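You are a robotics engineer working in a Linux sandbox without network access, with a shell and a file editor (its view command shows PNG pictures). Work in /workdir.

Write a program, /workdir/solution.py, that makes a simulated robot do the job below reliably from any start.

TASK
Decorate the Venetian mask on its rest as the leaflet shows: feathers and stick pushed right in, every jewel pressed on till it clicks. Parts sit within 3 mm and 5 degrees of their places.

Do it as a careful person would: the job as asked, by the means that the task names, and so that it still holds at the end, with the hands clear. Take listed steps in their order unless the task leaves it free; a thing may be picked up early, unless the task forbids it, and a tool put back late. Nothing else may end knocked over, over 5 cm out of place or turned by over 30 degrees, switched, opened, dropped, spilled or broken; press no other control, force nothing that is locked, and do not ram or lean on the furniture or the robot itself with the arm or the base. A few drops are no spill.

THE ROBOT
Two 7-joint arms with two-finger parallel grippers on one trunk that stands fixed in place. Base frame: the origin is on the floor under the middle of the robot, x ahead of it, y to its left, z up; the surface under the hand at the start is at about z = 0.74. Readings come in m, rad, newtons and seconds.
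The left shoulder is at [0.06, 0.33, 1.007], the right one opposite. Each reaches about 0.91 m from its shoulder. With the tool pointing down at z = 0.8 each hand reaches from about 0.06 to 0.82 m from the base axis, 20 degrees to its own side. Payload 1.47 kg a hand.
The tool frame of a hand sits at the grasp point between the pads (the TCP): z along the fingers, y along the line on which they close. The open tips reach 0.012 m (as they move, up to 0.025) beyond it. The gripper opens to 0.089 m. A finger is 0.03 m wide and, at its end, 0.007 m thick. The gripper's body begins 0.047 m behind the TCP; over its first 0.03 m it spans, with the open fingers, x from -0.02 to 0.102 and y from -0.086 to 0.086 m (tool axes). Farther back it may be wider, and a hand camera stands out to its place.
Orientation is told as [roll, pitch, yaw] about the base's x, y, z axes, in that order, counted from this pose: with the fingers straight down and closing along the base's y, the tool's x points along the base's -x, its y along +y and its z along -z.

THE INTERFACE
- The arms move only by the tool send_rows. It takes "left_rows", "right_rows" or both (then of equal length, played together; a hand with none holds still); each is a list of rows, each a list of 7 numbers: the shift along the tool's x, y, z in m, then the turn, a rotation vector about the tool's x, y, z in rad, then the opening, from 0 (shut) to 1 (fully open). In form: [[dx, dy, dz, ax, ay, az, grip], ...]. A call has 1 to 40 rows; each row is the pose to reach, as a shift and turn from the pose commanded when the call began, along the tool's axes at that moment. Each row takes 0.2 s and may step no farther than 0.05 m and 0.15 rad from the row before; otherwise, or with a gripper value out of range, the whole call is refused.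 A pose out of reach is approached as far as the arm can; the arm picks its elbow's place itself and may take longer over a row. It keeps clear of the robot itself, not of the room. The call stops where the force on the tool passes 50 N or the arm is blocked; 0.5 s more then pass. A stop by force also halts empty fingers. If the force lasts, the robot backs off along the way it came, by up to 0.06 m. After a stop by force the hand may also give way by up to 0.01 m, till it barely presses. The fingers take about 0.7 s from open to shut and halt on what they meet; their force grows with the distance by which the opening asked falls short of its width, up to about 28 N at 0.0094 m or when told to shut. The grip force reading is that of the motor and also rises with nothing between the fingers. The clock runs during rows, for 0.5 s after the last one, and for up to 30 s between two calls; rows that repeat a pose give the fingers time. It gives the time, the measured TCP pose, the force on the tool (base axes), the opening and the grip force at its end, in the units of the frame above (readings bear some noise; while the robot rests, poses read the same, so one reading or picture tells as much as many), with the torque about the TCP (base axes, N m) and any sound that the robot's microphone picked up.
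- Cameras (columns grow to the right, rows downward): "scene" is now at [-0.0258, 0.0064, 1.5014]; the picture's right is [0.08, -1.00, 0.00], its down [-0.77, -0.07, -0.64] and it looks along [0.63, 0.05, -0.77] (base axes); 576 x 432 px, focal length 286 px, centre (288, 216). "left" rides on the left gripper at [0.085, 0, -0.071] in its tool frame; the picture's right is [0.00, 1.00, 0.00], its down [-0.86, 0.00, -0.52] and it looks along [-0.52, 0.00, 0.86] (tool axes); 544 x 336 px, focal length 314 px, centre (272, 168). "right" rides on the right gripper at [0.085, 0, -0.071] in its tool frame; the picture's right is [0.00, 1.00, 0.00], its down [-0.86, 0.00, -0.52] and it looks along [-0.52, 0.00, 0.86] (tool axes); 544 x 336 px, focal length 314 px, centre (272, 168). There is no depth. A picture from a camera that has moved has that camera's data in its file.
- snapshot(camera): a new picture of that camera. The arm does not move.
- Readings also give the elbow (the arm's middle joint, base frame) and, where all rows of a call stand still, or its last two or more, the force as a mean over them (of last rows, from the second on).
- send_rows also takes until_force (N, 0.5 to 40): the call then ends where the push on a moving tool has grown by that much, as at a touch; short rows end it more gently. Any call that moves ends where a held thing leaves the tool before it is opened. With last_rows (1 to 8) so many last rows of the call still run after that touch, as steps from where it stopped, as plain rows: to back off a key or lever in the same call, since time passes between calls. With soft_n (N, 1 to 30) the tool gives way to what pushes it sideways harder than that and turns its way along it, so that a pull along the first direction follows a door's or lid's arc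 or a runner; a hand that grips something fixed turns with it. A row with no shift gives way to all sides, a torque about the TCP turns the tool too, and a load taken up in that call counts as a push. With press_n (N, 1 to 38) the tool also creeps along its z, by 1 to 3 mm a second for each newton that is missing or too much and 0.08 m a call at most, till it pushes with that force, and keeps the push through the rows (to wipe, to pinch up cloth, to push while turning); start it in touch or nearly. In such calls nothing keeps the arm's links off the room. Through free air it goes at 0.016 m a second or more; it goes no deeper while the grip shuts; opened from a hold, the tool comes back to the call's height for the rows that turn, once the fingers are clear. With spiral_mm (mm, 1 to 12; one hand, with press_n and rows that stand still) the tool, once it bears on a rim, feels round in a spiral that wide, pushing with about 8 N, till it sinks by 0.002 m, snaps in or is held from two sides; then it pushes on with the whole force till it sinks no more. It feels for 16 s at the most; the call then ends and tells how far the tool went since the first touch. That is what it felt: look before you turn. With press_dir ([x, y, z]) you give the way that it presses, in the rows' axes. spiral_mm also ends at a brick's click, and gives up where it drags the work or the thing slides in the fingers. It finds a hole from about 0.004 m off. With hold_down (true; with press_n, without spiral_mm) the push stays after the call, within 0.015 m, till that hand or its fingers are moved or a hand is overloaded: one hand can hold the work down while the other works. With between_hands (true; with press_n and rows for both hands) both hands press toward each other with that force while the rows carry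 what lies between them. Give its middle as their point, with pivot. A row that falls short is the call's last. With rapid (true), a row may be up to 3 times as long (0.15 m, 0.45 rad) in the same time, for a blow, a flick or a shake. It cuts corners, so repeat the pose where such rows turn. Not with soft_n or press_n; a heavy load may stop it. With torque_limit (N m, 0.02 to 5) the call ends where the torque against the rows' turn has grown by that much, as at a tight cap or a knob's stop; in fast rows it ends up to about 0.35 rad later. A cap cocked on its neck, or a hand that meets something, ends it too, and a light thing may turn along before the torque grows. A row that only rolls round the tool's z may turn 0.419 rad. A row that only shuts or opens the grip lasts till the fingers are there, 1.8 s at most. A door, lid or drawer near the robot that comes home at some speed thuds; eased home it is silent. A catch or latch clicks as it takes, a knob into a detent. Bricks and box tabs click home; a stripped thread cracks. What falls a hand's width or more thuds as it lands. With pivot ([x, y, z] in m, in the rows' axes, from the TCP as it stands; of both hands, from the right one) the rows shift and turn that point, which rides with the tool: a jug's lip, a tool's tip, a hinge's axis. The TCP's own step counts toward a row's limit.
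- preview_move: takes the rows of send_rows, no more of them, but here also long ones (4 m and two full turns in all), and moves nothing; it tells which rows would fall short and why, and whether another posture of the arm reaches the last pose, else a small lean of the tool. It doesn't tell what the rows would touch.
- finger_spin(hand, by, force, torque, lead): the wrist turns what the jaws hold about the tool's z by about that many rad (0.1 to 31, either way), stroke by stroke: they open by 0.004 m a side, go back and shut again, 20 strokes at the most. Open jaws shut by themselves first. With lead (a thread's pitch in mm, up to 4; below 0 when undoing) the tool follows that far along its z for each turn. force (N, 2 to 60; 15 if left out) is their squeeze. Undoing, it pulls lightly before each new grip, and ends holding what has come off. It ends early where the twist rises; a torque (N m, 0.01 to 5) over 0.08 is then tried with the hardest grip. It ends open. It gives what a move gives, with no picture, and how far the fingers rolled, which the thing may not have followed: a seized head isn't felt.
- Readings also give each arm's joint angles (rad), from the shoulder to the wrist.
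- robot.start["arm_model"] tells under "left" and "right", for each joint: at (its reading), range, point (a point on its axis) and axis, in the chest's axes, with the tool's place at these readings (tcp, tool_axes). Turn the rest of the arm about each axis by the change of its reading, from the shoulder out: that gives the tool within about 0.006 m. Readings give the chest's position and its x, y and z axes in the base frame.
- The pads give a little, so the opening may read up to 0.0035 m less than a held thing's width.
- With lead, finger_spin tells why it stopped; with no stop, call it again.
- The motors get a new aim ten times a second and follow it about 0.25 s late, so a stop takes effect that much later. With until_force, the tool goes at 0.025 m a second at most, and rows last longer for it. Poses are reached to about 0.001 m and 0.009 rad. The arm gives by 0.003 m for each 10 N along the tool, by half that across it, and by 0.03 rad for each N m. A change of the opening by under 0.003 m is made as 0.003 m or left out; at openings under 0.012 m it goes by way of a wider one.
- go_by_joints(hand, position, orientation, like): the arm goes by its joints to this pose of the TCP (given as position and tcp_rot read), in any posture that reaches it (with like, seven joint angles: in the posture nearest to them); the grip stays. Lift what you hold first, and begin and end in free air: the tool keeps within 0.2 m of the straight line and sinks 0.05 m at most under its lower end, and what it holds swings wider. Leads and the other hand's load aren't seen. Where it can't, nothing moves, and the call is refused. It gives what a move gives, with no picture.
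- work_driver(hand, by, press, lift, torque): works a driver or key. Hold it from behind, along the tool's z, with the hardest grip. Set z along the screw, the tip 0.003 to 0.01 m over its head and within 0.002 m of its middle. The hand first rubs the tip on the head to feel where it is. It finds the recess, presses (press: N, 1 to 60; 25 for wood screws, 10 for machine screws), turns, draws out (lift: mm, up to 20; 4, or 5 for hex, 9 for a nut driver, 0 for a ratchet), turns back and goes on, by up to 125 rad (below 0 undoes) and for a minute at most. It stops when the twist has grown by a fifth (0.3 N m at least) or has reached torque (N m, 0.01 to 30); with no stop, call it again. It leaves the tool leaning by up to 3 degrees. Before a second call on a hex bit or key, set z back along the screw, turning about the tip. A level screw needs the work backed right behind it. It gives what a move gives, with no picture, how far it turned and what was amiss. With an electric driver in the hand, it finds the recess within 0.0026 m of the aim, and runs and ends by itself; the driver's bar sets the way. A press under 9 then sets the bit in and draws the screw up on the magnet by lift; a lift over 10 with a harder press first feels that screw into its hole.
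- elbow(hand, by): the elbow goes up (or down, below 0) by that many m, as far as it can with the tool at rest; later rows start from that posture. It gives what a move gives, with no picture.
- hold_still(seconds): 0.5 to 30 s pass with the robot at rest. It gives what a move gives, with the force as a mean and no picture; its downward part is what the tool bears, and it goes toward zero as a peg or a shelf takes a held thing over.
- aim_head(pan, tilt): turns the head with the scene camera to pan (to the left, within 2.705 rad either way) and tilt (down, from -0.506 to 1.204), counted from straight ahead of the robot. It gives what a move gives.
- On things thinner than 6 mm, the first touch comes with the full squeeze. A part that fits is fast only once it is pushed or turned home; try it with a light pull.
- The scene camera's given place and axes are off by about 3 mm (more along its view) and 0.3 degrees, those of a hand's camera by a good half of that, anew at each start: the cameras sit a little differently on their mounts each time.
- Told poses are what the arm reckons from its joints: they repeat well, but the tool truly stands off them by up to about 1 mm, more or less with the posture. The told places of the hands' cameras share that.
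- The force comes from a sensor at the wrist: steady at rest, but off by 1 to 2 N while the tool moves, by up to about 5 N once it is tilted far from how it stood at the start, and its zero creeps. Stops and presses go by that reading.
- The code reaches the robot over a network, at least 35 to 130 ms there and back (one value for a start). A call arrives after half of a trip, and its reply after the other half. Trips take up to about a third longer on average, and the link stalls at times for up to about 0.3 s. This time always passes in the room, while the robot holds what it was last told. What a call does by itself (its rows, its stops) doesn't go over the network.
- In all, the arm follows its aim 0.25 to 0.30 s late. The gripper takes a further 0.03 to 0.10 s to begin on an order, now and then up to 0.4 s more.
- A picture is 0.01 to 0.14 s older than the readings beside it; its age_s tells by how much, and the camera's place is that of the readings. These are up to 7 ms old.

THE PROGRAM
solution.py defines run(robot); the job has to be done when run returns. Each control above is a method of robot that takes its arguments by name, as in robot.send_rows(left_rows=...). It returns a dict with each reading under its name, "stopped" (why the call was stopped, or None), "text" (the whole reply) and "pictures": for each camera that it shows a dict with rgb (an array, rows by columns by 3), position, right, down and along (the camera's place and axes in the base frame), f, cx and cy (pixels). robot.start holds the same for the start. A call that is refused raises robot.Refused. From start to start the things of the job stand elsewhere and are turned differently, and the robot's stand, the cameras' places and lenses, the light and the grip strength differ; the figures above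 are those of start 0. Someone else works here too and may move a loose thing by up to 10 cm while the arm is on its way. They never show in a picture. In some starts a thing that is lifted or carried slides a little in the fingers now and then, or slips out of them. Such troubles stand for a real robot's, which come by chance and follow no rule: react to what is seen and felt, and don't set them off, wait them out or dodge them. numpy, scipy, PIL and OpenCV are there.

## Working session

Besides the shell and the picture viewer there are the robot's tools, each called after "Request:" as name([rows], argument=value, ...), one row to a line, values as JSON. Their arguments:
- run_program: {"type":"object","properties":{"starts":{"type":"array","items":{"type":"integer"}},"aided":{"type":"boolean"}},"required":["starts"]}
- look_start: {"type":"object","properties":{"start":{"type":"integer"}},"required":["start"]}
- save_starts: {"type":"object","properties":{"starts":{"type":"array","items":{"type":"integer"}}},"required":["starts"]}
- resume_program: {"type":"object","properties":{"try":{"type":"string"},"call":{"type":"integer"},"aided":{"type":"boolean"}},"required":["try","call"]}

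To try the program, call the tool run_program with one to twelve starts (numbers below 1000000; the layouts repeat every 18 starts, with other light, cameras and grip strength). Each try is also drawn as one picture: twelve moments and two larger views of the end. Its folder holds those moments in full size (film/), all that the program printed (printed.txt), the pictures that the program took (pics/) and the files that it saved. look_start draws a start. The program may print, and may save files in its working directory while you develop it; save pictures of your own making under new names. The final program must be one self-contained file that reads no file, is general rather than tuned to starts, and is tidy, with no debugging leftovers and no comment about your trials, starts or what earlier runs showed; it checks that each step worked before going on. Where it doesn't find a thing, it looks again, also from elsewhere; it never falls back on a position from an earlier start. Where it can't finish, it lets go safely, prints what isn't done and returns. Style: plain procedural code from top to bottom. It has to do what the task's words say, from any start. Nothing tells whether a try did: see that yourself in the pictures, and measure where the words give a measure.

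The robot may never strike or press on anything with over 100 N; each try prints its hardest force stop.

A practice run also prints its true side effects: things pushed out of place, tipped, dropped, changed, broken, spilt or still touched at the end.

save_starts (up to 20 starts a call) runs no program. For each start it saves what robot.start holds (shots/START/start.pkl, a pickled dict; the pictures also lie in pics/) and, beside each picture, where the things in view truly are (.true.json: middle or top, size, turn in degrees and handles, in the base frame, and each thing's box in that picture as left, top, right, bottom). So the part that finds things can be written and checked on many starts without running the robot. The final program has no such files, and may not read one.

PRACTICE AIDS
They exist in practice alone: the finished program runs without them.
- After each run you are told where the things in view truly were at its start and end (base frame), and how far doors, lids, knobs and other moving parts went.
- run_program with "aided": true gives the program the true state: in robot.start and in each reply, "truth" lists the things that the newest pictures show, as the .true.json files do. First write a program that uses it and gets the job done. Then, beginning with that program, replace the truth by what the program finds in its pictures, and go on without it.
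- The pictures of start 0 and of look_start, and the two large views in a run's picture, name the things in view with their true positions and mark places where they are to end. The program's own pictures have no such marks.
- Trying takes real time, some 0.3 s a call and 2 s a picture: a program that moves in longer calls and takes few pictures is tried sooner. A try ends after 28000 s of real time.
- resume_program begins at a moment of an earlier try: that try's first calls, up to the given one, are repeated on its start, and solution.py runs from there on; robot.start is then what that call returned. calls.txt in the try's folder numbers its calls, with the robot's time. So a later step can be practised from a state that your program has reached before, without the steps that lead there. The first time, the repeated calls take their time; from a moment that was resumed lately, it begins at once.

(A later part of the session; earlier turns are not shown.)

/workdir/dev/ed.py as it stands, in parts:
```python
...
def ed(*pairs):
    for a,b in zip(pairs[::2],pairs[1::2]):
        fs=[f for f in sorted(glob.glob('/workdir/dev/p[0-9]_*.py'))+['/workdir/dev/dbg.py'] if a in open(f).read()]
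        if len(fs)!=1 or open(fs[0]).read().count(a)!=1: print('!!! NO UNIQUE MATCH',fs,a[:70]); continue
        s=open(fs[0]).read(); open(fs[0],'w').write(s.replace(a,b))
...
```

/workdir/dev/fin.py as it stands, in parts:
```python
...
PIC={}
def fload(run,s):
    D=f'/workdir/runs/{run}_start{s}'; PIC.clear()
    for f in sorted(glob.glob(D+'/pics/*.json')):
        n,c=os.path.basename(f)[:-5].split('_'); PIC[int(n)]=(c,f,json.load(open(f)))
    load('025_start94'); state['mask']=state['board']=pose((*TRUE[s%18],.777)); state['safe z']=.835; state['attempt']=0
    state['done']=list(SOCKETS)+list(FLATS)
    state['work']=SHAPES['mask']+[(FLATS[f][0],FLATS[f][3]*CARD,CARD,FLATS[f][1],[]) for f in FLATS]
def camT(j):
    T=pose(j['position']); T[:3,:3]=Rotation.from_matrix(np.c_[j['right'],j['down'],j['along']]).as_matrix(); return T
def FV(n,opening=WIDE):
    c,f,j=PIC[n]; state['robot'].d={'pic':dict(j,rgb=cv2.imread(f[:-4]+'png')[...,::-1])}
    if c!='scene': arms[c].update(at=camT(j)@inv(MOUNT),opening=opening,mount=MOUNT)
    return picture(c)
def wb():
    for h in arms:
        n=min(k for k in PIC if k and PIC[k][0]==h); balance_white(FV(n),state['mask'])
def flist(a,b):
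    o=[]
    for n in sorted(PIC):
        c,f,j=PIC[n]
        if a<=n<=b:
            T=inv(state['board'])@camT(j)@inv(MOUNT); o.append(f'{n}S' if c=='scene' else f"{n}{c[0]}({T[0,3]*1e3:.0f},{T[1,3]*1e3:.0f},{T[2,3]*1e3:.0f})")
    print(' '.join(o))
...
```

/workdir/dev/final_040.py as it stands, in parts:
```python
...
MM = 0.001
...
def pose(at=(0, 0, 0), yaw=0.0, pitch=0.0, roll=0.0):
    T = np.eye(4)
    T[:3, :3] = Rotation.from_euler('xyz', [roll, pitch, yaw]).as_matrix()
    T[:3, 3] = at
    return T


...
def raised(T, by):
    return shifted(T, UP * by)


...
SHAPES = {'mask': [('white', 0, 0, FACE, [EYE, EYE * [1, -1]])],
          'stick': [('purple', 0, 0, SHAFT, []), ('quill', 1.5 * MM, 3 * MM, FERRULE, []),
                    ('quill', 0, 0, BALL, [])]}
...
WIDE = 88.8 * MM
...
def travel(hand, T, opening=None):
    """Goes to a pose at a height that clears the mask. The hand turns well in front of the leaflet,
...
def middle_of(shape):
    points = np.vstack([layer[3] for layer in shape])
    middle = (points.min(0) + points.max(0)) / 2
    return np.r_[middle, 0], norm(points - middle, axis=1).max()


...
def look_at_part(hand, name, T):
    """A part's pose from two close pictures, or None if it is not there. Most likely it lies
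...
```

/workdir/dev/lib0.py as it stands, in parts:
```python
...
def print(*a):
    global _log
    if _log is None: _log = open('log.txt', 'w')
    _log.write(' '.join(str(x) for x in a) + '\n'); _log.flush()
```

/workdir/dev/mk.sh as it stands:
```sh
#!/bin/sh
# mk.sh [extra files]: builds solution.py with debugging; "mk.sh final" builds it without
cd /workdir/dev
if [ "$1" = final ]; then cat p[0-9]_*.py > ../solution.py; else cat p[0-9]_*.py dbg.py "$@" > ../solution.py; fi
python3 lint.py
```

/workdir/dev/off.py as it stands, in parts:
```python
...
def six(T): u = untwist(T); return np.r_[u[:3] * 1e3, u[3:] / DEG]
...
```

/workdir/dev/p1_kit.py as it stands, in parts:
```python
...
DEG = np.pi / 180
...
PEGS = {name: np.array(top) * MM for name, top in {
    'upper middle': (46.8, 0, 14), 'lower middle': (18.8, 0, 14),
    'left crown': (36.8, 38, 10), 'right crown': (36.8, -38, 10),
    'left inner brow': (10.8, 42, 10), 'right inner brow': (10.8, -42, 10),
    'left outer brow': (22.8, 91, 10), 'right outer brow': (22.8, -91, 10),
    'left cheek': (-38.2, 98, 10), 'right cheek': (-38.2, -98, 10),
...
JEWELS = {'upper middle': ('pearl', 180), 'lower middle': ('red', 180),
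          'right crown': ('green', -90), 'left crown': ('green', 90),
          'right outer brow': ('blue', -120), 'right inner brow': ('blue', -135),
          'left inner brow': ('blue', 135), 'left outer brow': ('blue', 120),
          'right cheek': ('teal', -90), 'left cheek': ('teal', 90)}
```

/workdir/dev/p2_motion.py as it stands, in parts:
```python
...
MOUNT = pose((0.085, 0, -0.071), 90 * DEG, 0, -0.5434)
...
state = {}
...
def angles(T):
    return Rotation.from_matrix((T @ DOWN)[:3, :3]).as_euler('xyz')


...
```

View /workdir/pics/a.png

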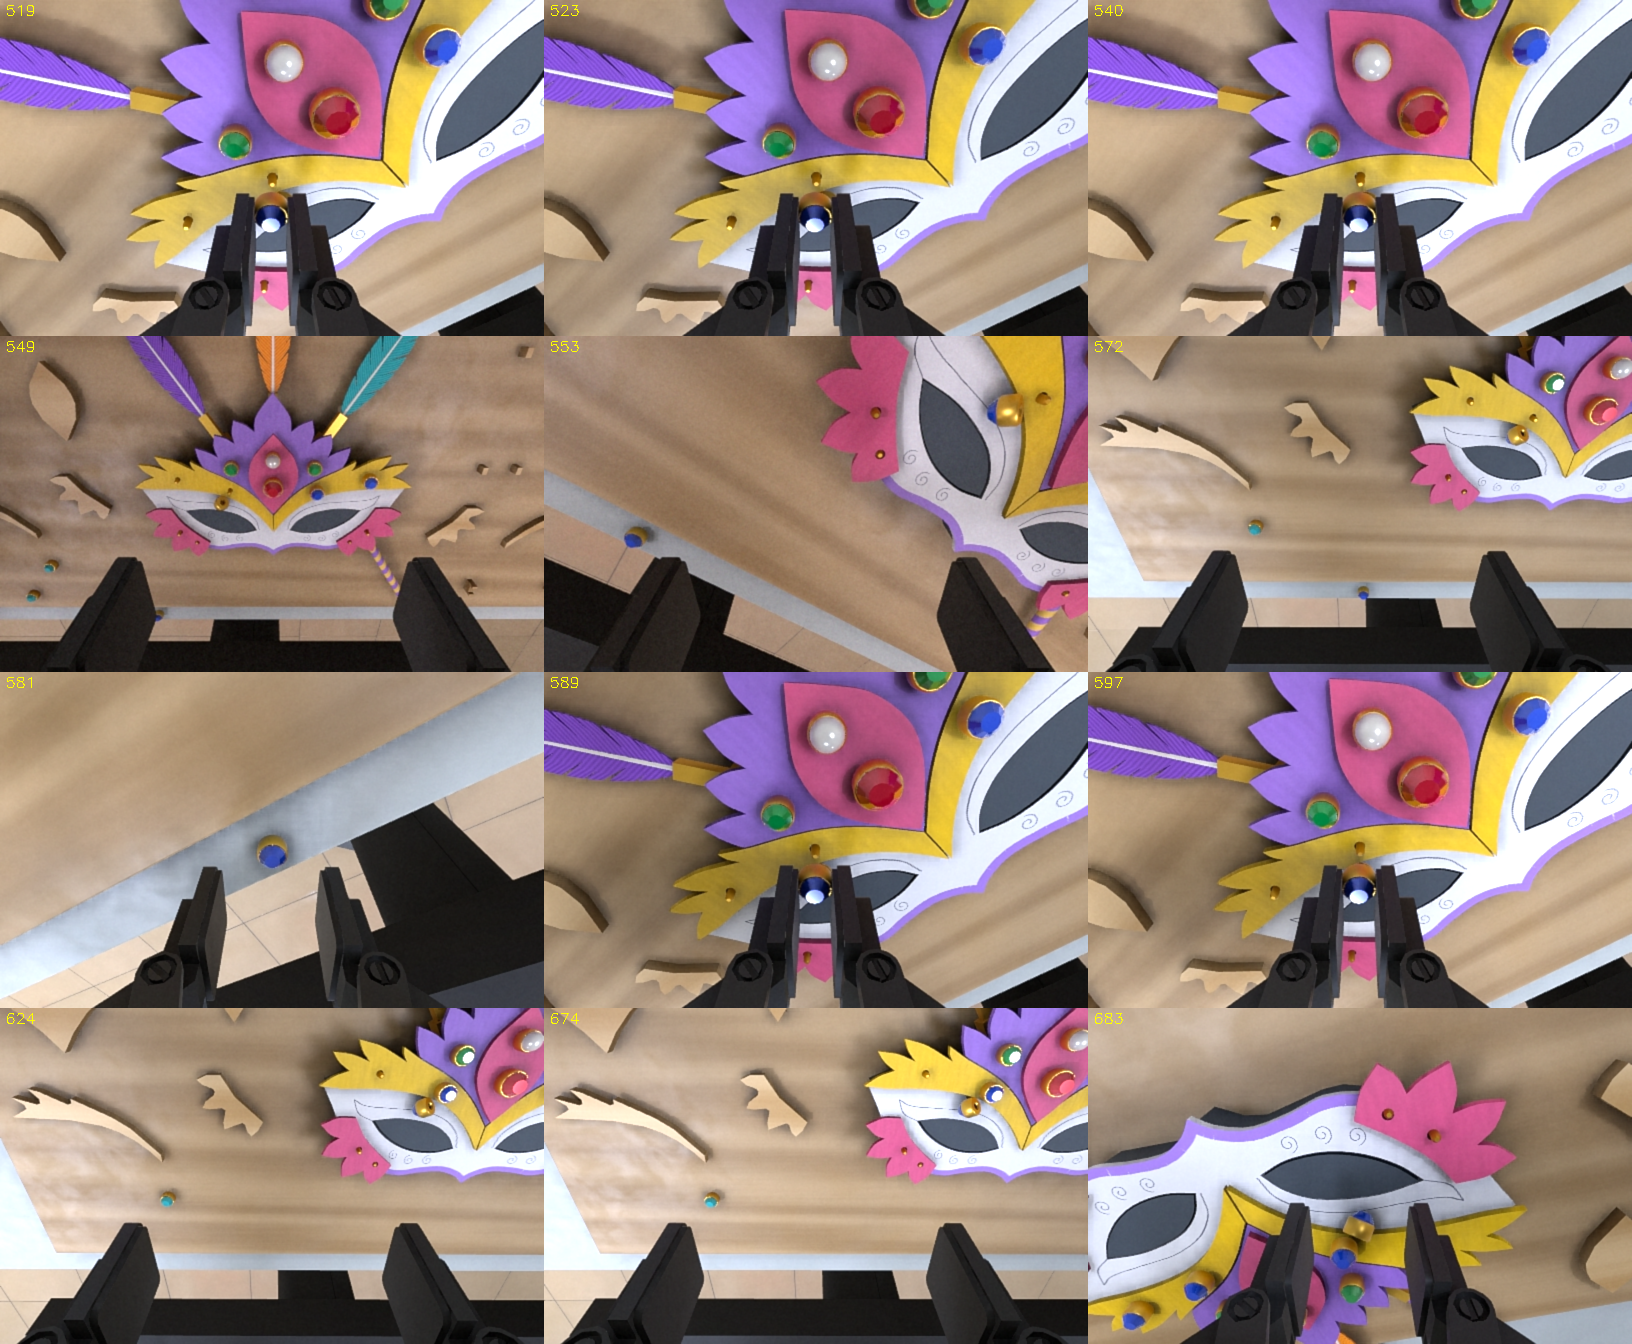

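```bash
cd /workdir/dev; python3 - <<'E'
from fin import *
fload('040',280); flist(195,300)
E
awk 'NR>=205 && NR<=300' ../runs/040_start280/calls.txt | tr '\n' ';' | sed 's/ s send_rows//g; s/ s snapshot/S/g'; grep -l "fell short" ../runs/0[2-4]*/printed.txt | while read f; do echo $f $(grep -c "fell short" $f) $(grep "fell short" $f | sort | uniq -c | tr '\n' ' '); done
```

```text
201r(29,-102,43) 208r(29,-103,58) 211l(-56,233,64) 214l(-24,202,28) 222l(-53,97,42) 229l(-54,96,58) 232r(-29,-168,65) 234r(-63,-200,29) 243r(-52,-94,42) 249r(-52,-94,59) 253l(87,241,64) 256l(89,197,29) 272r(69,2,201) 275l(92,241,63) 278l(90,197,28) 294r(70,1,202) 297l(93,242,65)
205 375.0S;206 376.1;207 379.6;208 380.9;209 382.6;210 384.1;211 384.1S;212 388.3;213 392.9;214 392.9S;215 401.6;216 405.0;217 405.1S;218 406.3;219 409.1;220 410.5;221 411.7;222 413.1;223 415.2;224 417.0;225 423.5;226 424.7;227 426.9;228 432.3;229 434.8 s go_by_joints;230 439.9;231 439.9S;232 444.6;233 449.6;234 449.6S;235 458.3;236 461.9;237 462.0S;238 463.2;239 466.0;240 467.2;241 468.4;242 469.8;243 471.6;244 473.4;245 479.6;246 480.8;247 483.0;248 487.7;249 489.5 s go_by_joints;250 494.3;251 494.5S;252 499.4;253 504.4;254 504.4S;255 513.1;256 516.7;257 516.8S;258 518.0;259 520.8;260 522.2;261 523.4;262 524.8;263 526.6;264 528.4;265 534.4;266 535.6;267 537.8;268 542.4;269 544.1 s go_by_joints;270 549.0;271 549.1S;272 554.0;273 559.4;274 559.5S;275 562.7;276 562.8S;277 564.0;278 566.7;279 568.3;280 569.5;281 570.9;282 572.9;283 574.5;284 574.5S;285 575.6;286 578.6;287 579.8;288 581.4;289 582.5;290 582.6S;291 588.3;292 591.5;293 591.5S;294 593.4;295 593.4S;296 597.2;297 597.2S;298 599.2;299 599.2S;300 601.0;../runs/021_start0/printed.txt 3 1 raise Trouble(f'the {hand} arm fell short') 1 <run_path>.Trouble: the left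 arm fell short 1 right crown the left arm fell short
../runs/022_start41/printed.txt 1 1 finding the mask: the right arm fell short
../runs/022_start49/printed.txt 5 5 left outer brow: the left arm fell short
../runs/022_start50/printed.txt 6 1 raise Trouble(f'the {hand} arm fell short') 1 <run_path>.Trouble: the left arm fell short 4 upper middle: the left arm fell short
../runs/025_start102/printed.txt 1 1 upper middle: the left arm fell short
../runs/025_start106/printed.txt 1 1 upper middle: the left arm fell short
../runs/025_start99/printed.txt 1 1 left outer brow: the left arm fell short
../runs/029_start153/printed.txt 1 1 left outer brow: the right arm fell short
../runs/029_start160/printed.txt 3 1 left cheek: the right arm fell short 1 left crown: the left arm fell short 1 left outer brow: the right arm fell short
../runs/030_start162/printed.txt 1 1 lower middle: the left arm fell short
../runs/030_start169/printed.txt 1 1 purple feather: the right arm fell short
../runs/031_start163/printed.txt 1 1 upper middle: the left arm fell short
../runs/031_start176/printed.txt 1 1 upper middle: the left arm fell short
../runs/031_start178/printed.txt 1 1 upper middle: the left arm fell short
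../runs/032_start163/printed.txt 1 1 lower middle: the left arm fell short
../runs/032_start169/printed.txt 1 1 purple feather: the right arm fell short
../runs/032_start176/printed.txt 1 1 upper middle: the left arm fell short
../runs/032_start178/printed.txt 10 10 upper middle: the left arm fell short
../runs/034_start163/printed.txt 5 4 left cheek: the right arm fell short 1 right cheek: the right arm fell short
../runs/035_start203/printed.txt 1 1 right outer brow: the left arm fell short
../runs/035_start208/printed.txt 1 1 petal: the left arm fell short
../runs/039_start219/printed.txt 1 1 left outer brow: the left arm fell short
../runs/040_start277/printed.txt 1 1 right outer brow: the left arm fell short
../runs/040_start280/printed.txt 3 3 petal: the left arm fell short
```

```bash
cd /workdir/dev; cat > ../solution.py <<'E'
import numpy as np
def run(robot):
    s = robot.start
    print(s['text'])
    for k in ('left_position', 'left_tcp_rot', 'left_joint angles', 'left_elbow', 'stopped', 'chest position', 'chest axes'):
        print(k, s.get(k))
    if 'arm_model' in s:
        print(s['arm_model']['left'])
    for d in (0.01, 0.03, -0.03):
        for row in ([0, d, 0], [d, 0, 0], [0, 0, d]):
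            print(row, robot.preview_move(left_rows=[row + [0, 0, 0, 0.45]])['text'][:400])
E
cat x8.py | head -30; cat c68.py | head -40
```

```text
# reports where force stops and joint moves happen
_getattr = Spy.__getattr__
def _ga(s, n):
    g = _getattr(s, n)
    def h(**k):
        if n == 'go_by_joints': log('    JFROM', _s(arms[k['hand']]['at'][:3, 3] * 1e3))
        r = g(**k)
        if 'stops so far' in r.get('text', '') and not _log.get('stop seen'):
            _log['stop seen'] = True
            log('FORCE STOP', n, k.get('until_force'), [f.name for f in _tb.extract_stack()[-7:-1]], r['text'])
            _print('FORCE STOP at call', _log['calls'], n, k.get('until_force'))
        return r
    return h
Spy.__getattr__ = _ga
_run2 = _run
def _run(robot):
    _run2(robot)
    overview((0, 0, 150)); overview((-40, 60, 110)); overview((-40, -60, 110))
from off import *
from scipy.optimize import least_squares
s=pickle.load(open(sorted(glob.glob('/workdir/shots/*/start.pkl'))[0],'rb')); m={k:np.array(v) for k,v in s['arm_model']['left'].items()}
def fk(q):
    T=pose((0,0,1.007)); P=[]
    for a,p,ax,qq in zip(m['at'],m['point'],m['axis'],q):
        P.append(apply(T,p)); T=T@pose(p)@twist(np.r_[0,0,0,ax*(qq-a)])@pose(-p)
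    E=pose(m['tcp']); E[:3,:3]=m['tool_axes'].T; return T@E,np.array(P)
if __name__=='__main__':
  print(m['range'].T)
  seen=set()
  for D in sorted(glob.glob('/workdir/runs/03[012]_*')):
    load(D)
    for n in sorted(META):
        d=META[n]
        if d['where'] in('feel','sweep_under_frill') and int(D[-3:])%18 in (1,16,0):
            p=((d['left_position']-d['board'][:3,3])*1e3); q=np.array(d['left_joint angles']); key=(int(D[-3:])%18>0,tuple(np.round(q*1.5)))
            if key in seen: continue
            seen.add(key); T,P=fk(q); print(D[-12:-9],D[-3:],n,p.round(),q.round(1),'err',round(norm(T[:3,3]-d['left_position'])*1e3),'elbow',P[3],'wrist',P[5])
```

Request:
resume_program(try="040_start280", call=223)

```text
start 280: the program ran to its end; ended at 416 s after 9 calls; force stops 0; side effects: sm petal is still touched; picture: runs/041_start280/film.png
truly, at the start (base frame, m): lilac crown middle [0.663, 0.26, 0.761], turned -90.0 degrees; pink petal middle [0.666, 0.128, 0.761], turned -90.0 degrees; left yellow brow middle [0.544, 0.265, 0.761], turned -90.0 degrees; left pink frill middle [0.566, 0.135, 0.761], turned -90.0 degrees; right yellow brow middle [0.528, -0.405, 0.761], turned -90.0 degrees; right pink frill middle [0.526, -0.275, 0.761], turned -90.0 degrees; purple feather middle [0.706, -0.348, 0.765], turned -180.0 degrees; orange feather middle [0.652, -0.405, 0.765], turned -180.0 degrees; teal feather middle [0.598, -0.348, 0.765], turned -180.0 degrees; gold stick middle [0.433, -0.381, 0.765], turned -180.0 degrees; red jewel middle [0.463, -0.008, 0.758], turned -90.0 degrees; green jewel middle [0.463, 0.037, 0.757], turned -90.0 degrees; green jewel middle [0.418, 0.037, 0.757], turned -90.0 degrees;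 blue jewel middle [0.463, 0.082, 0.757], turned -90.0 degrees; blue jewel middle [0.463, 0.127, 0.757], turned -90.0 degrees; teal jewel middle [0.461, 0.24, 0.757], turned 18.0 degrees
truly, at the end (base frame, m): lilac crown middle [0.62, -0.069, 0.779], turned -90.0 degrees; pink petal middle [0.616, -0.032, 0.815], turned -90.0 degrees; left yellow brow middle [0.581, -0.002, 0.779], turned -89.0 degrees; left pink frill middle [0.535, 0.03, 0.779], turned -88.0 degrees; right yellow brow middle [0.581, -0.137, 0.779], turned -90.0 degrees; right pink frill middle [0.536, -0.169, 0.779], turned -89.0 degrees; purple feather middle [0.68, 0.009, 0.763], turned -57.0 degrees; teal feather middle [0.679, -0.147, 0.763], turned -124.0 degrees; gold stick middle [0.473, -0.203, 0.762], turned 122.0 degrees; red jewel middle [0.463, -0.008, 0.758], turned -90.0 degrees; green jewel middle [0.463, 0.037, 0.757], turned -90.0 degrees; green jewel middle [0.418, 0.037, 0.757], turned -90.0 degrees; blue jewel middle [0.463, 0.082, 0.757], turned -90.0 degrees; blue jewel middle [0.463, 0.127, 0.757], turned -90.0 degrees; teal jewel middle [0.461, 0.24, 0.757], turned 18.0 degrees; card mask middle [0.578, -0.069, 0.774], turned -90.0 degrees
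ontact_force: [0.4, 0.1, 0.3]
right_moment: [-0.02, 0.06, -0.03]
right_opening: 0.089
right_grasp_force: 0.0
right_joint angles: [-0.318, -0.44, -0.449, 2.309, -0.199, 1.239, -1.887]
right_elbow: [-0.025, -0.326, 1.2922]
left joints allow a turn about the tool's z of: [4.014, -1.92]
chest position: [0.0001, 0.0001, 1.0069]
chest axes: [[1.0, 0.0, 0.0], [0.0, 1.0, 0.0], [0.0, 0.0, 1.0]]
head pan, tilt: [0.0, 0.981]
left_position [0.616, -0.0324, 0.8351]
left_tcp_rot [0.007, 0.0, 3.138]
left_joint angles [3.056, -1.395, -1.609, 1.169, -1.391, 1.597, 1.079]
left_elbow [0.3522, 0.3031, 1.0559]
stopped None
chest position [0.0001, 0.0001, 1.0069]
chest axes [[1.0, 0.0, 0.0], [0.0, 1.0, 0.0], [0.0, 0.0, 1.0]]
{'at': [0.38659, -0.02723, 0.07365, 1.92754, 0.00227, 1.24128, -2.68467], 'range': [[-3.05433, 3.05433], [-2.02458, 2.05949], [-3.05433, 3.05433], [-0.05236, 3.15905], [-3.05433, 3.05433], [-1.65806, 3.10669], [-3.05433, 3.05433]], 'point': [[0.06, 0.33, 0.0], [0.06, 0.33, 0.0], [0.0526, 0.333, 0.2929], [0.0996, 0.3097, 0.2943], [0.4125, 0.1547, 0.2568], [0.4125, 0.1547, 0.2568], [0.4806, 0.121, 0.1598]], 'axis': [[0.0, 0.0, -1.0], [0.377, 0.9262, 0.0], [0.0253, -0.0103, -0.9996], [0.4441, 0.896, 0.002], [-0.848, 0.4196, 0.3237], [0.4435, 0.8963, -0.0001], [0.0002, 0.0, 1.0]], 'slides': [False, False, False, False, False, False, False], 'tcp': [0.4806, 0.121, 0.01], 'tool_axes': [[-1.0, 0.0025, 0.0002], [0.0025, 1.0, 0.0], [-0.0002, 0.0, -1.0]]}
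[0, 0.01, 0] left hand would fall short: row 1 (row 1: joint 1 at its end (1 is at the shoulder); short by 0.01 m and 0.0 rad; another posture of the arm reaches the last pose)
[0.01, 0, 0] left hand would fall short: row 1 (row 1: joint 1 at its end (1 is at the shoulder); short by 0.009 m and 0.0 rad; another posture of the arm reaches the last pose)
[0, 0, 0.01] every row is in reach
[0, 0.03, 0] left hand would fall short: row 1 (row 1: joint 1 at its end (1 is at the shoulder); short by 0.03 m and 0.0 rad; another posture of the arm reaches the last pose)
[0.03, 0, 0] left hand would fall short: row 1 (row 1: joint 1 at its end (1 is at the shoulder); short by 0.029 m and 0.0 rad; another posture of the arm reaches the last pose)
[0, 0, 0.03] every row is in reach
[0, -0.03, 0] every row is in reach
[-0.03, 0, 0] every row is in reach
[0, 0, -0.03] left hand would fall short: row 1 (row 1: joint 1 at its end (1 is at the shoulder); short by 0.019 m and 0.0 rad; another posture of the arm reaches the last pose)
```

```bash
cd /workdir/dev; cp final_040.py ../solution.py; cat ../runs/041_start280/printed.txt | head -30
```

```text
t: 415.2
left_position: [0.616, -0.0324, 0.8351]
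left_tcp_rot: [0.007, 0.0, 3.138]
left_contact_force: [0.0, -0.3, -0.1]
left_moment: [0.05, 0.0, -0.03]
left_opening: 0.0461
left_grasp_force: 16.0
left_joint angles: [3.056, -1.395, -1.609, 1.169, -1.391, 1.597, 1.079]
left_elbow: [0.3522, 0.3031, 1.0559]
left hand out of reach, approached as far as the arm can: row 5 (row 5: joint 1 at its end (1 is at the shoulder); short by 0.005 m and 0.0 rad)
right_position: [0.3001, -0.5996, 1.0057]
right_tcp_rot: [-0.002, -0.002, -1.918]
right_contact_force: [0.4, 0.1, 0.3]
right_moment: [-0.02, 0.06, -0.03]
right_opening: 0.089
right_grasp_force: 0.0
right_joint angles: [-0.318, -0.44, -0.449, 2.309, -0.199, 1.239, -1.887]
right_elbow: [-0.025, -0.326, 1.2922]
left joints allow a turn about the tool's z of: [4.014, -1.92]
chest position: [0.0001, 0.0001, 1.0069]
chest axes: [[1.0, 0.0, 0.0], [0.0, 1.0, 0.0], [0.0, 0.0, 1.0]]
head pan, tilt: [0.0, 0.981]
left_position [0.616, -0.0324, 0.8351]
left_tcp_rot [0.007, 0.0, 3.138]
left_joint angles [3.056, -1.395, -1.609, 1.169, -1.391, 1.597, 1.079]
left_elbow [0.3522, 0.3031, 1.0559]
stopped None
chest position [0.0001, 0.0001, 1.0069]
chest axes [[1.0, 0.0, 0.0], [0.0, 1.0, 0.0], [0.0, 0.0, 1.0]]
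{'at': [0.38659, -0.02723, 0.07365, 1.92754, 0.00227, 1.24128, -2.68467], 'range': [[-3.05433, 3.05433], [-2.02458, 2.05949], [-3.05433, 3.05433], [-0.05236, 3.15905], [-3.05433, 3.05433], [-1.65806, 3.10669], [-3.05433, 3.05433]], 'point': [[0.06, 0.33, 0.0], [0.06, 0.33, 0.0], [0.0526, 0.333, 0.2929], [0.0996, 0.3097, 0.2943], [0.4125, 0.1547, 0.2568], [0.4125, 0.1547, 0.2568], [0.4806, 0.121, 0.1598]], 'axis': [[0.0, 0.0, -1.0], [0.377, 0.9262, 0.0], [0.0253, -0.0103, -0.9996], [0.4441, 0.896, 0.002], [-0.848, 0.4196, 0.3237], [0.4435, 0.8963, -0.0001], [0.0002, 0.0, 1.0]], 'slides': [False, False, False, False, False, False, False], 'tcp': [0.4806, 0.121, 0.01], 'tool_axes': [[-1.0, 0.0025, 0.0002], [0.0025, 1.0, 0.0], [-0.0002, 0.0, -1.0]]}
```

```bash
cd /workdir/dev; cat > c84.py <<'E'
from fin import *
# headings of the two close looks at the petal
for D in sorted(glob.glob('/workdir/runs/040_start*')):
    s=int(D[-3:]); fload('040',s); o=[]
    for n in sorted(PIC):
        c,f,j=PIC[n]
        if c=='scene': continue
        T=inv(state['board'])@camT(j)@inv(MOUNT); x,y,z=T[:3,3]*1e3
        if abs(x-89)<15 and abs(y-197)<55 and z<70: o.append(f"{n}{c[0]}({x:.0f},{y:.0f},{z:.0f} h{angles(T)[2]/DEG:.0f})")
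    print(s,s%18,' '.join(o))
E
python3 c84.py; sed -n 1,60p off.py
```

```text
271 1 277l(87,242,64 h1) 281l(89,198,28 h179)
272 2 253l(89,153,65 h180) 255l(90,199,28 h180)
273 3 276l(89,152,64 h179) 278l(91,198,28 h180)
277 7 258l(88,153,63 h180) 260l(89,198,29 h180)
280 10 253l(87,241,64 h0) 256l(89,197,29 h180) 275l(92,241,63 h-4) 278l(90,197,28 h180) 297l(93,242,65 h-4) 301l(91,198,29 h180) 319l(89,152,63 h179) 321l(90,198,27 h180)
281 11 254l(89,153,64 h180) 256l(90,198,28 h180)
282 12 254l(90,153,64 h-180) 256l(90,199,28 h-180)
283 13 265l(88,152,62 h-180) 267l(88,197,27 h-180)
284 14 255l(92,155,64 h-180) 257l(91,201,28 h-180)
285 15 251l(87,241,66 h1) 255l(89,197,28 h180)
286 16 254l(90,153,63 h180) 256l(90,199,28 h180)
287 17 254l(90,153,63 h-180) 256l(88,199,28 h-180)
# offline harness: loads the solution's parts and replays saved pictures: load(run dir); V(call number)
import glob, pickle, time, os, sys
from PIL import Image
for _f in sorted(glob.glob('/workdir/dev/p[0-9]_*.py')): exec(compile(open(_f).read(), _f, 'exec'))
np.set_printoptions(precision=2, suppress=True, linewidth=170)
class Fake:
    def snapshot(s, camera): return {'pictures': {camera: s.d['pic']}}
META = {}
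def load(D):
    D = glob.glob(f'/workdir/runs/{D}')[0] if D[0] != '/' else D
    META.clear(); META.update({k: v for k, v in pickle.load(open(D + '/meta.pk', 'rb')).items() if isinstance(k, int)})
    r = Fake(); r.D = D; r.start = META[min(META)]; begin(r); return META
def V(n):
    d = META[n]; r = state['robot']; d['pic']['rgb'] = cv2.imread(f'{r.D}/v{n:03d}.png')[..., ::-1]; r.d = d
    for h in arms: arms[h]['offset'] = d['offsets'][h]
    read(d); state['gains'][d['cam']] = d['gains']; state.update({k: d[k] for k in ('mask', 'board', 'done')})
    state['work'] = SHAPES['mask'] + [(FLATS[f][0], FLATS[f][3] * CARD, CARD, FLATS[f][1], []) for f in d['done'] if f in FLATS]
    if d['cam'] != 'scene': arms[d['cam']]['mount'] = d['mount']
    v = picture(d['cam']); v['d'] = d; return v
def save(a, n='a'):
    Image.fromarray(np.clip(a, 0, 255).astype(np.uint8)).save(f'/workdir/pics/{n}.png')
for _f in glob.glob('/workdir/pics/a.png'): os.remove(_f)
def sheet(ims, cols, n='a'):
    H = max(i.shape[0] for i in ims); W = max(i.shape[1] for i in ims)
    ims = [np.pad(i, ((0, H - i.shape[0]), (0, W - i.shape[1]), (0, 0))) for i in ims]
    while len(ims) % cols: ims.append(ims[0] * 0)
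    save(np.vstack([np.hstack(ims[i:i + cols]) for i in range(0, len(ims), cols)]), n)
def draw(v, shape, T, sc=1, im=None):
    if im is None: im = cv2.resize(np.clip(v['rgb'] * (.6 + .4 * v['clear'][..., None]) + 40 * (1 - v['clear'][..., None]), 0, 255).astype(np.uint8), None, fx=sc, fy=sc, interpolation=cv2.INTER_CUBIC)
    r = match_edges(v, shape, T, 2); e = misfit(v, T, r)
    for p, ee, s in zip(project(v, apply(T, r[:, :3])), e, r[:, 7]):
        cv2.circle(im, tuple(np.int32(np.round((p + .5) * sc - .5))), 1 if sc > 1 else 0, (0, 255, 0) if abs(ee) < 1.2 and s > .3 else (255, 0, 0), -1)
    return im
def jdraw(vs, c, T, gain=1.3):
    o = []
    for v in vs:
        p = jewel_patch(v, T[:3, 3]); im = cv2.resize(np.clip(sample(v['rgb'], p['pixels']) * gain, 0, 255).astype(np.uint8), None, fx=2.5, fy=2.5, interpolation=cv2.INTER_CUBIC)
        for sh in draw_jewel(p, c, T):
            cv2.drawContours(im, cv2.findContours(np.uint8(cv2.resize(np.float32(sh), None, fx=2.5, fy=2.5) > .5), cv2.RETR_LIST, 1)[0], -1, (255, 0, 255), 1)
        o.append(im)
    return np.hstack(o)
def six(T): u = untwist(T); return np.r_[u[:3] * 1e3, u[3:] / DEG]
TRUE = {0:(.477,.13),1:(.427,-.07),2:(.527,-.02),3:(.527,-.07),4:(.477,.08),5:(.577,.03),6:(.527,.03),7:(.577,.03),8:(.527,.03),9:(.477,.08),10:(.577,-.07),11:(.527,-.07),12:(.527,-.02),13:(.477,.08),14:(.477,.08),15:(.477,-.02),16:(.427,-.07),17:(.527,.03)}
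```

```bash
cd /workdir/dev; cat > c85.py <<'E'
from fin import *
# tries at the peg per jewel, against where it was picked up
res=[]
for D in sorted(glob.glob(f'/workdir/runs/{sys.argv[1]}_start*')):
    s=int(D[-3:]); fload(sys.argv[1],s); seq=[]
    for n in sorted(PIC):
        c,f,j=PIC[n]
        if c=='scene' or n<250: continue
        T=inv(state['board'])@camT(j)@inv(MOUNT); seq.append((n,c,T[:3,3]*1e3,angles(T)[2]/DEG))
    o=[]
    for i,(n,c,p,h) in enumerate(seq[:-1]):
        if p[2]<27.5 and p[0]<-60:
            k=0
            while i+1+k<len(seq) and 44<seq[i+1+k][2][2]<56.5 and min(norm(seq[i+1+k][2][:2]-PEGS[g][:2]*1e3) for g in JEWELS)<16: k+=1
            if k:
                peg=min(JEWELS,key=lambda g:norm(seq[i+1][2][:2]-PEGS[g][:2]*1e3))
                o.append(f"{'T' if p[2]<18 else ''}{k}"); res.append((p[2]<18,k,peg,c,s,n))
    print(s,' '.join(o))
for t in (False,True): print('table' if t else 'board',np.bincount([r[1] for r in res if r[0]==t]))
print([r[1:] for r in res if r[1]>2])
E
python3 c85.py 040
```

```text
271 1 T1 1 1 1 T1 T1 1
272 1 T1 1 1 1 1 1 1 1
273 1 1 T1 1 1 1 1 1 1
277 1 1 1 1 1 1 T1 1
280 1 1 1 1 1 1 1 1
281 T1 1 1 1 1 T9 T3 1 1 1
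282 1 1 T1 1 1 1 T1 1 1
283 1 1 1 1 1 1 1 1 1
284 1 1 1 1 1 1 1 1 T1
285 1 1 1 1 1 1 1 1
286 1 T1 1 1 1 1 T1 1 1
287 1 1 T1 1 1 1 T1 T1 1
board [ 0 88]
table [ 0 15  0  1  0  0  0  0  0  1]
[(9, 'left inner brow', 'left', 281, 499), (3, 'left inner brow', 'left', 281, 581)]
```

```bash
cd /workdir/dev; mkdir -p bak13; cp p[0-9]_*.py bak13/; cat ed.py; cat > e17.py <<'E'
from ed import ed
ed("""    middle = middle_of(shape)[0]
    travel(hand, raised(T @ grip @ pose((0, 45 * MM, 0)), 60 * MM), WIDE)
""", """    middle = middle_of(shape)[0]
    if name == 'petal' and T[:3, 0] @ state['mask'][:3, 0] < 0:
        # From afar its ends look alike, and a needless half turn winds the arm up.
        T = T @ pose(middle, np.pi) @ pose(-middle)
    travel(hand, raised(T @ grip @ pose((0, 45 * MM, 0)), 60 * MM), WIDE)
""")
E
python3 e17.py; ./mk.sh final; diff final_040.py ../solution.py; awk 'length>100' ../solution.py
python3 - <<'E'
from fin import *
# a petal read end for end: where is the first look now, and is the right way round found in it?
fload('040',280); wb(); name='petal'; shape=SHAPES[name]; middle=middle_of(shape)[0]
true=state['board']@pose((.089,.198,-.014))@pose(-middle); wrong=true@pose(middle,np.pi)@pose(-middle)
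class Stop(Exception): pass
import off
def fake_travel(hand,T,o=None):
    P=inv(state['board'])@T; print('first look',(P[:3,3]*1e3).round(),round(angles(P)[2]/DEG))
def fake_approach(hand,T,o=None):
    P=inv(state['board'])@T; print('second look',(P[:3,3]*1e3).round(),round(angles(P)[2]/DEG))
for T in (true,wrong):
    vs=iter([FV(319),FV(321,.082)]); real=off.picture
    off.travel,off.approach,off.picture=fake_travel,fake_approach,lambda h:next(vs)
    R=off.look_at_part('left',name,T); off.picture=real
    print('found',six(inv(true)@R))
E
```

```text
import glob
def ed(*pairs):
    for a,b in zip(pairs[::2],pairs[1::2]):
        fs=[f for f in sorted(glob.glob('/workdir/dev/p[0-9]_*.py'))+['/workdir/dev/dbg.py'] if a in open(f).read()]
        if len(fs)!=1 or open(fs[0]).read().count(a)!=1: print('!!! NO UNIQUE MATCH',fs,a[:70]); continue
        s=open(fs[0]).read(); open(fs[0],'w').write(s.replace(a,b))
def fn(src):
    """replaces whole top-level functions by name; unknown ones go in front of the next known one"""
    import re
    pend=''
    for part in re.split(r'\n\n\n(?=def )',src.strip('\n')):
        name=re.match(r'def (\w+)',part).group(1)
        for f in sorted(glob.glob('/workdir/dev/p[0-9]_*.py')):
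            s=open(f).read(); m=re.search(r'^def %s\(.*?(?=\n\n\n|\n*\Z)'%name,s,re.S|re.M)
            if m: open(f,'w').write(s[:m.start()]+pend+part+s[m.end():]); pend=''; break
        else: pend+=part+'\n\n\n'
    if pend: print('!!! NOT PLACED',pend[:60])
def rm(*names):
    import re
    for name in names:
        for f in sorted(glob.glob('/workdir/dev/p[0-9]_*.py')):
            s=open(f).read(); open(f,'w').write(re.sub(r'^def %s\(.*?(\n\n\n|\Z)'%name,'',s,flags=re.S|re.M).rstrip('\n')+'\n')
1740 lines
1090a1091,1093
>     if name == 'petal' and T[:3, 0] @ state['mask'][:3, 0] < 0:
>         # From afar its ends look alike, and a needless half turn winds the arm up.
>         T = T @ pose(middle, np.pi) @ pose(-middle)
first look [ 90. 153.  64.] 180
second look [ 91. 196.  29.] 180
found [ 1.28 -1.23  0.88  0.04  0.25 -0.37]
first look [ 90. 153.  64.] 180
second look [ 91. 196.  29.] 180
found [ 1.28 -1.23  0.88  0.04  0.25 -0.37]
```

```bash
cd /workdir/dev; cp ../solution.py final_042.py
```

```text
(no output)
```

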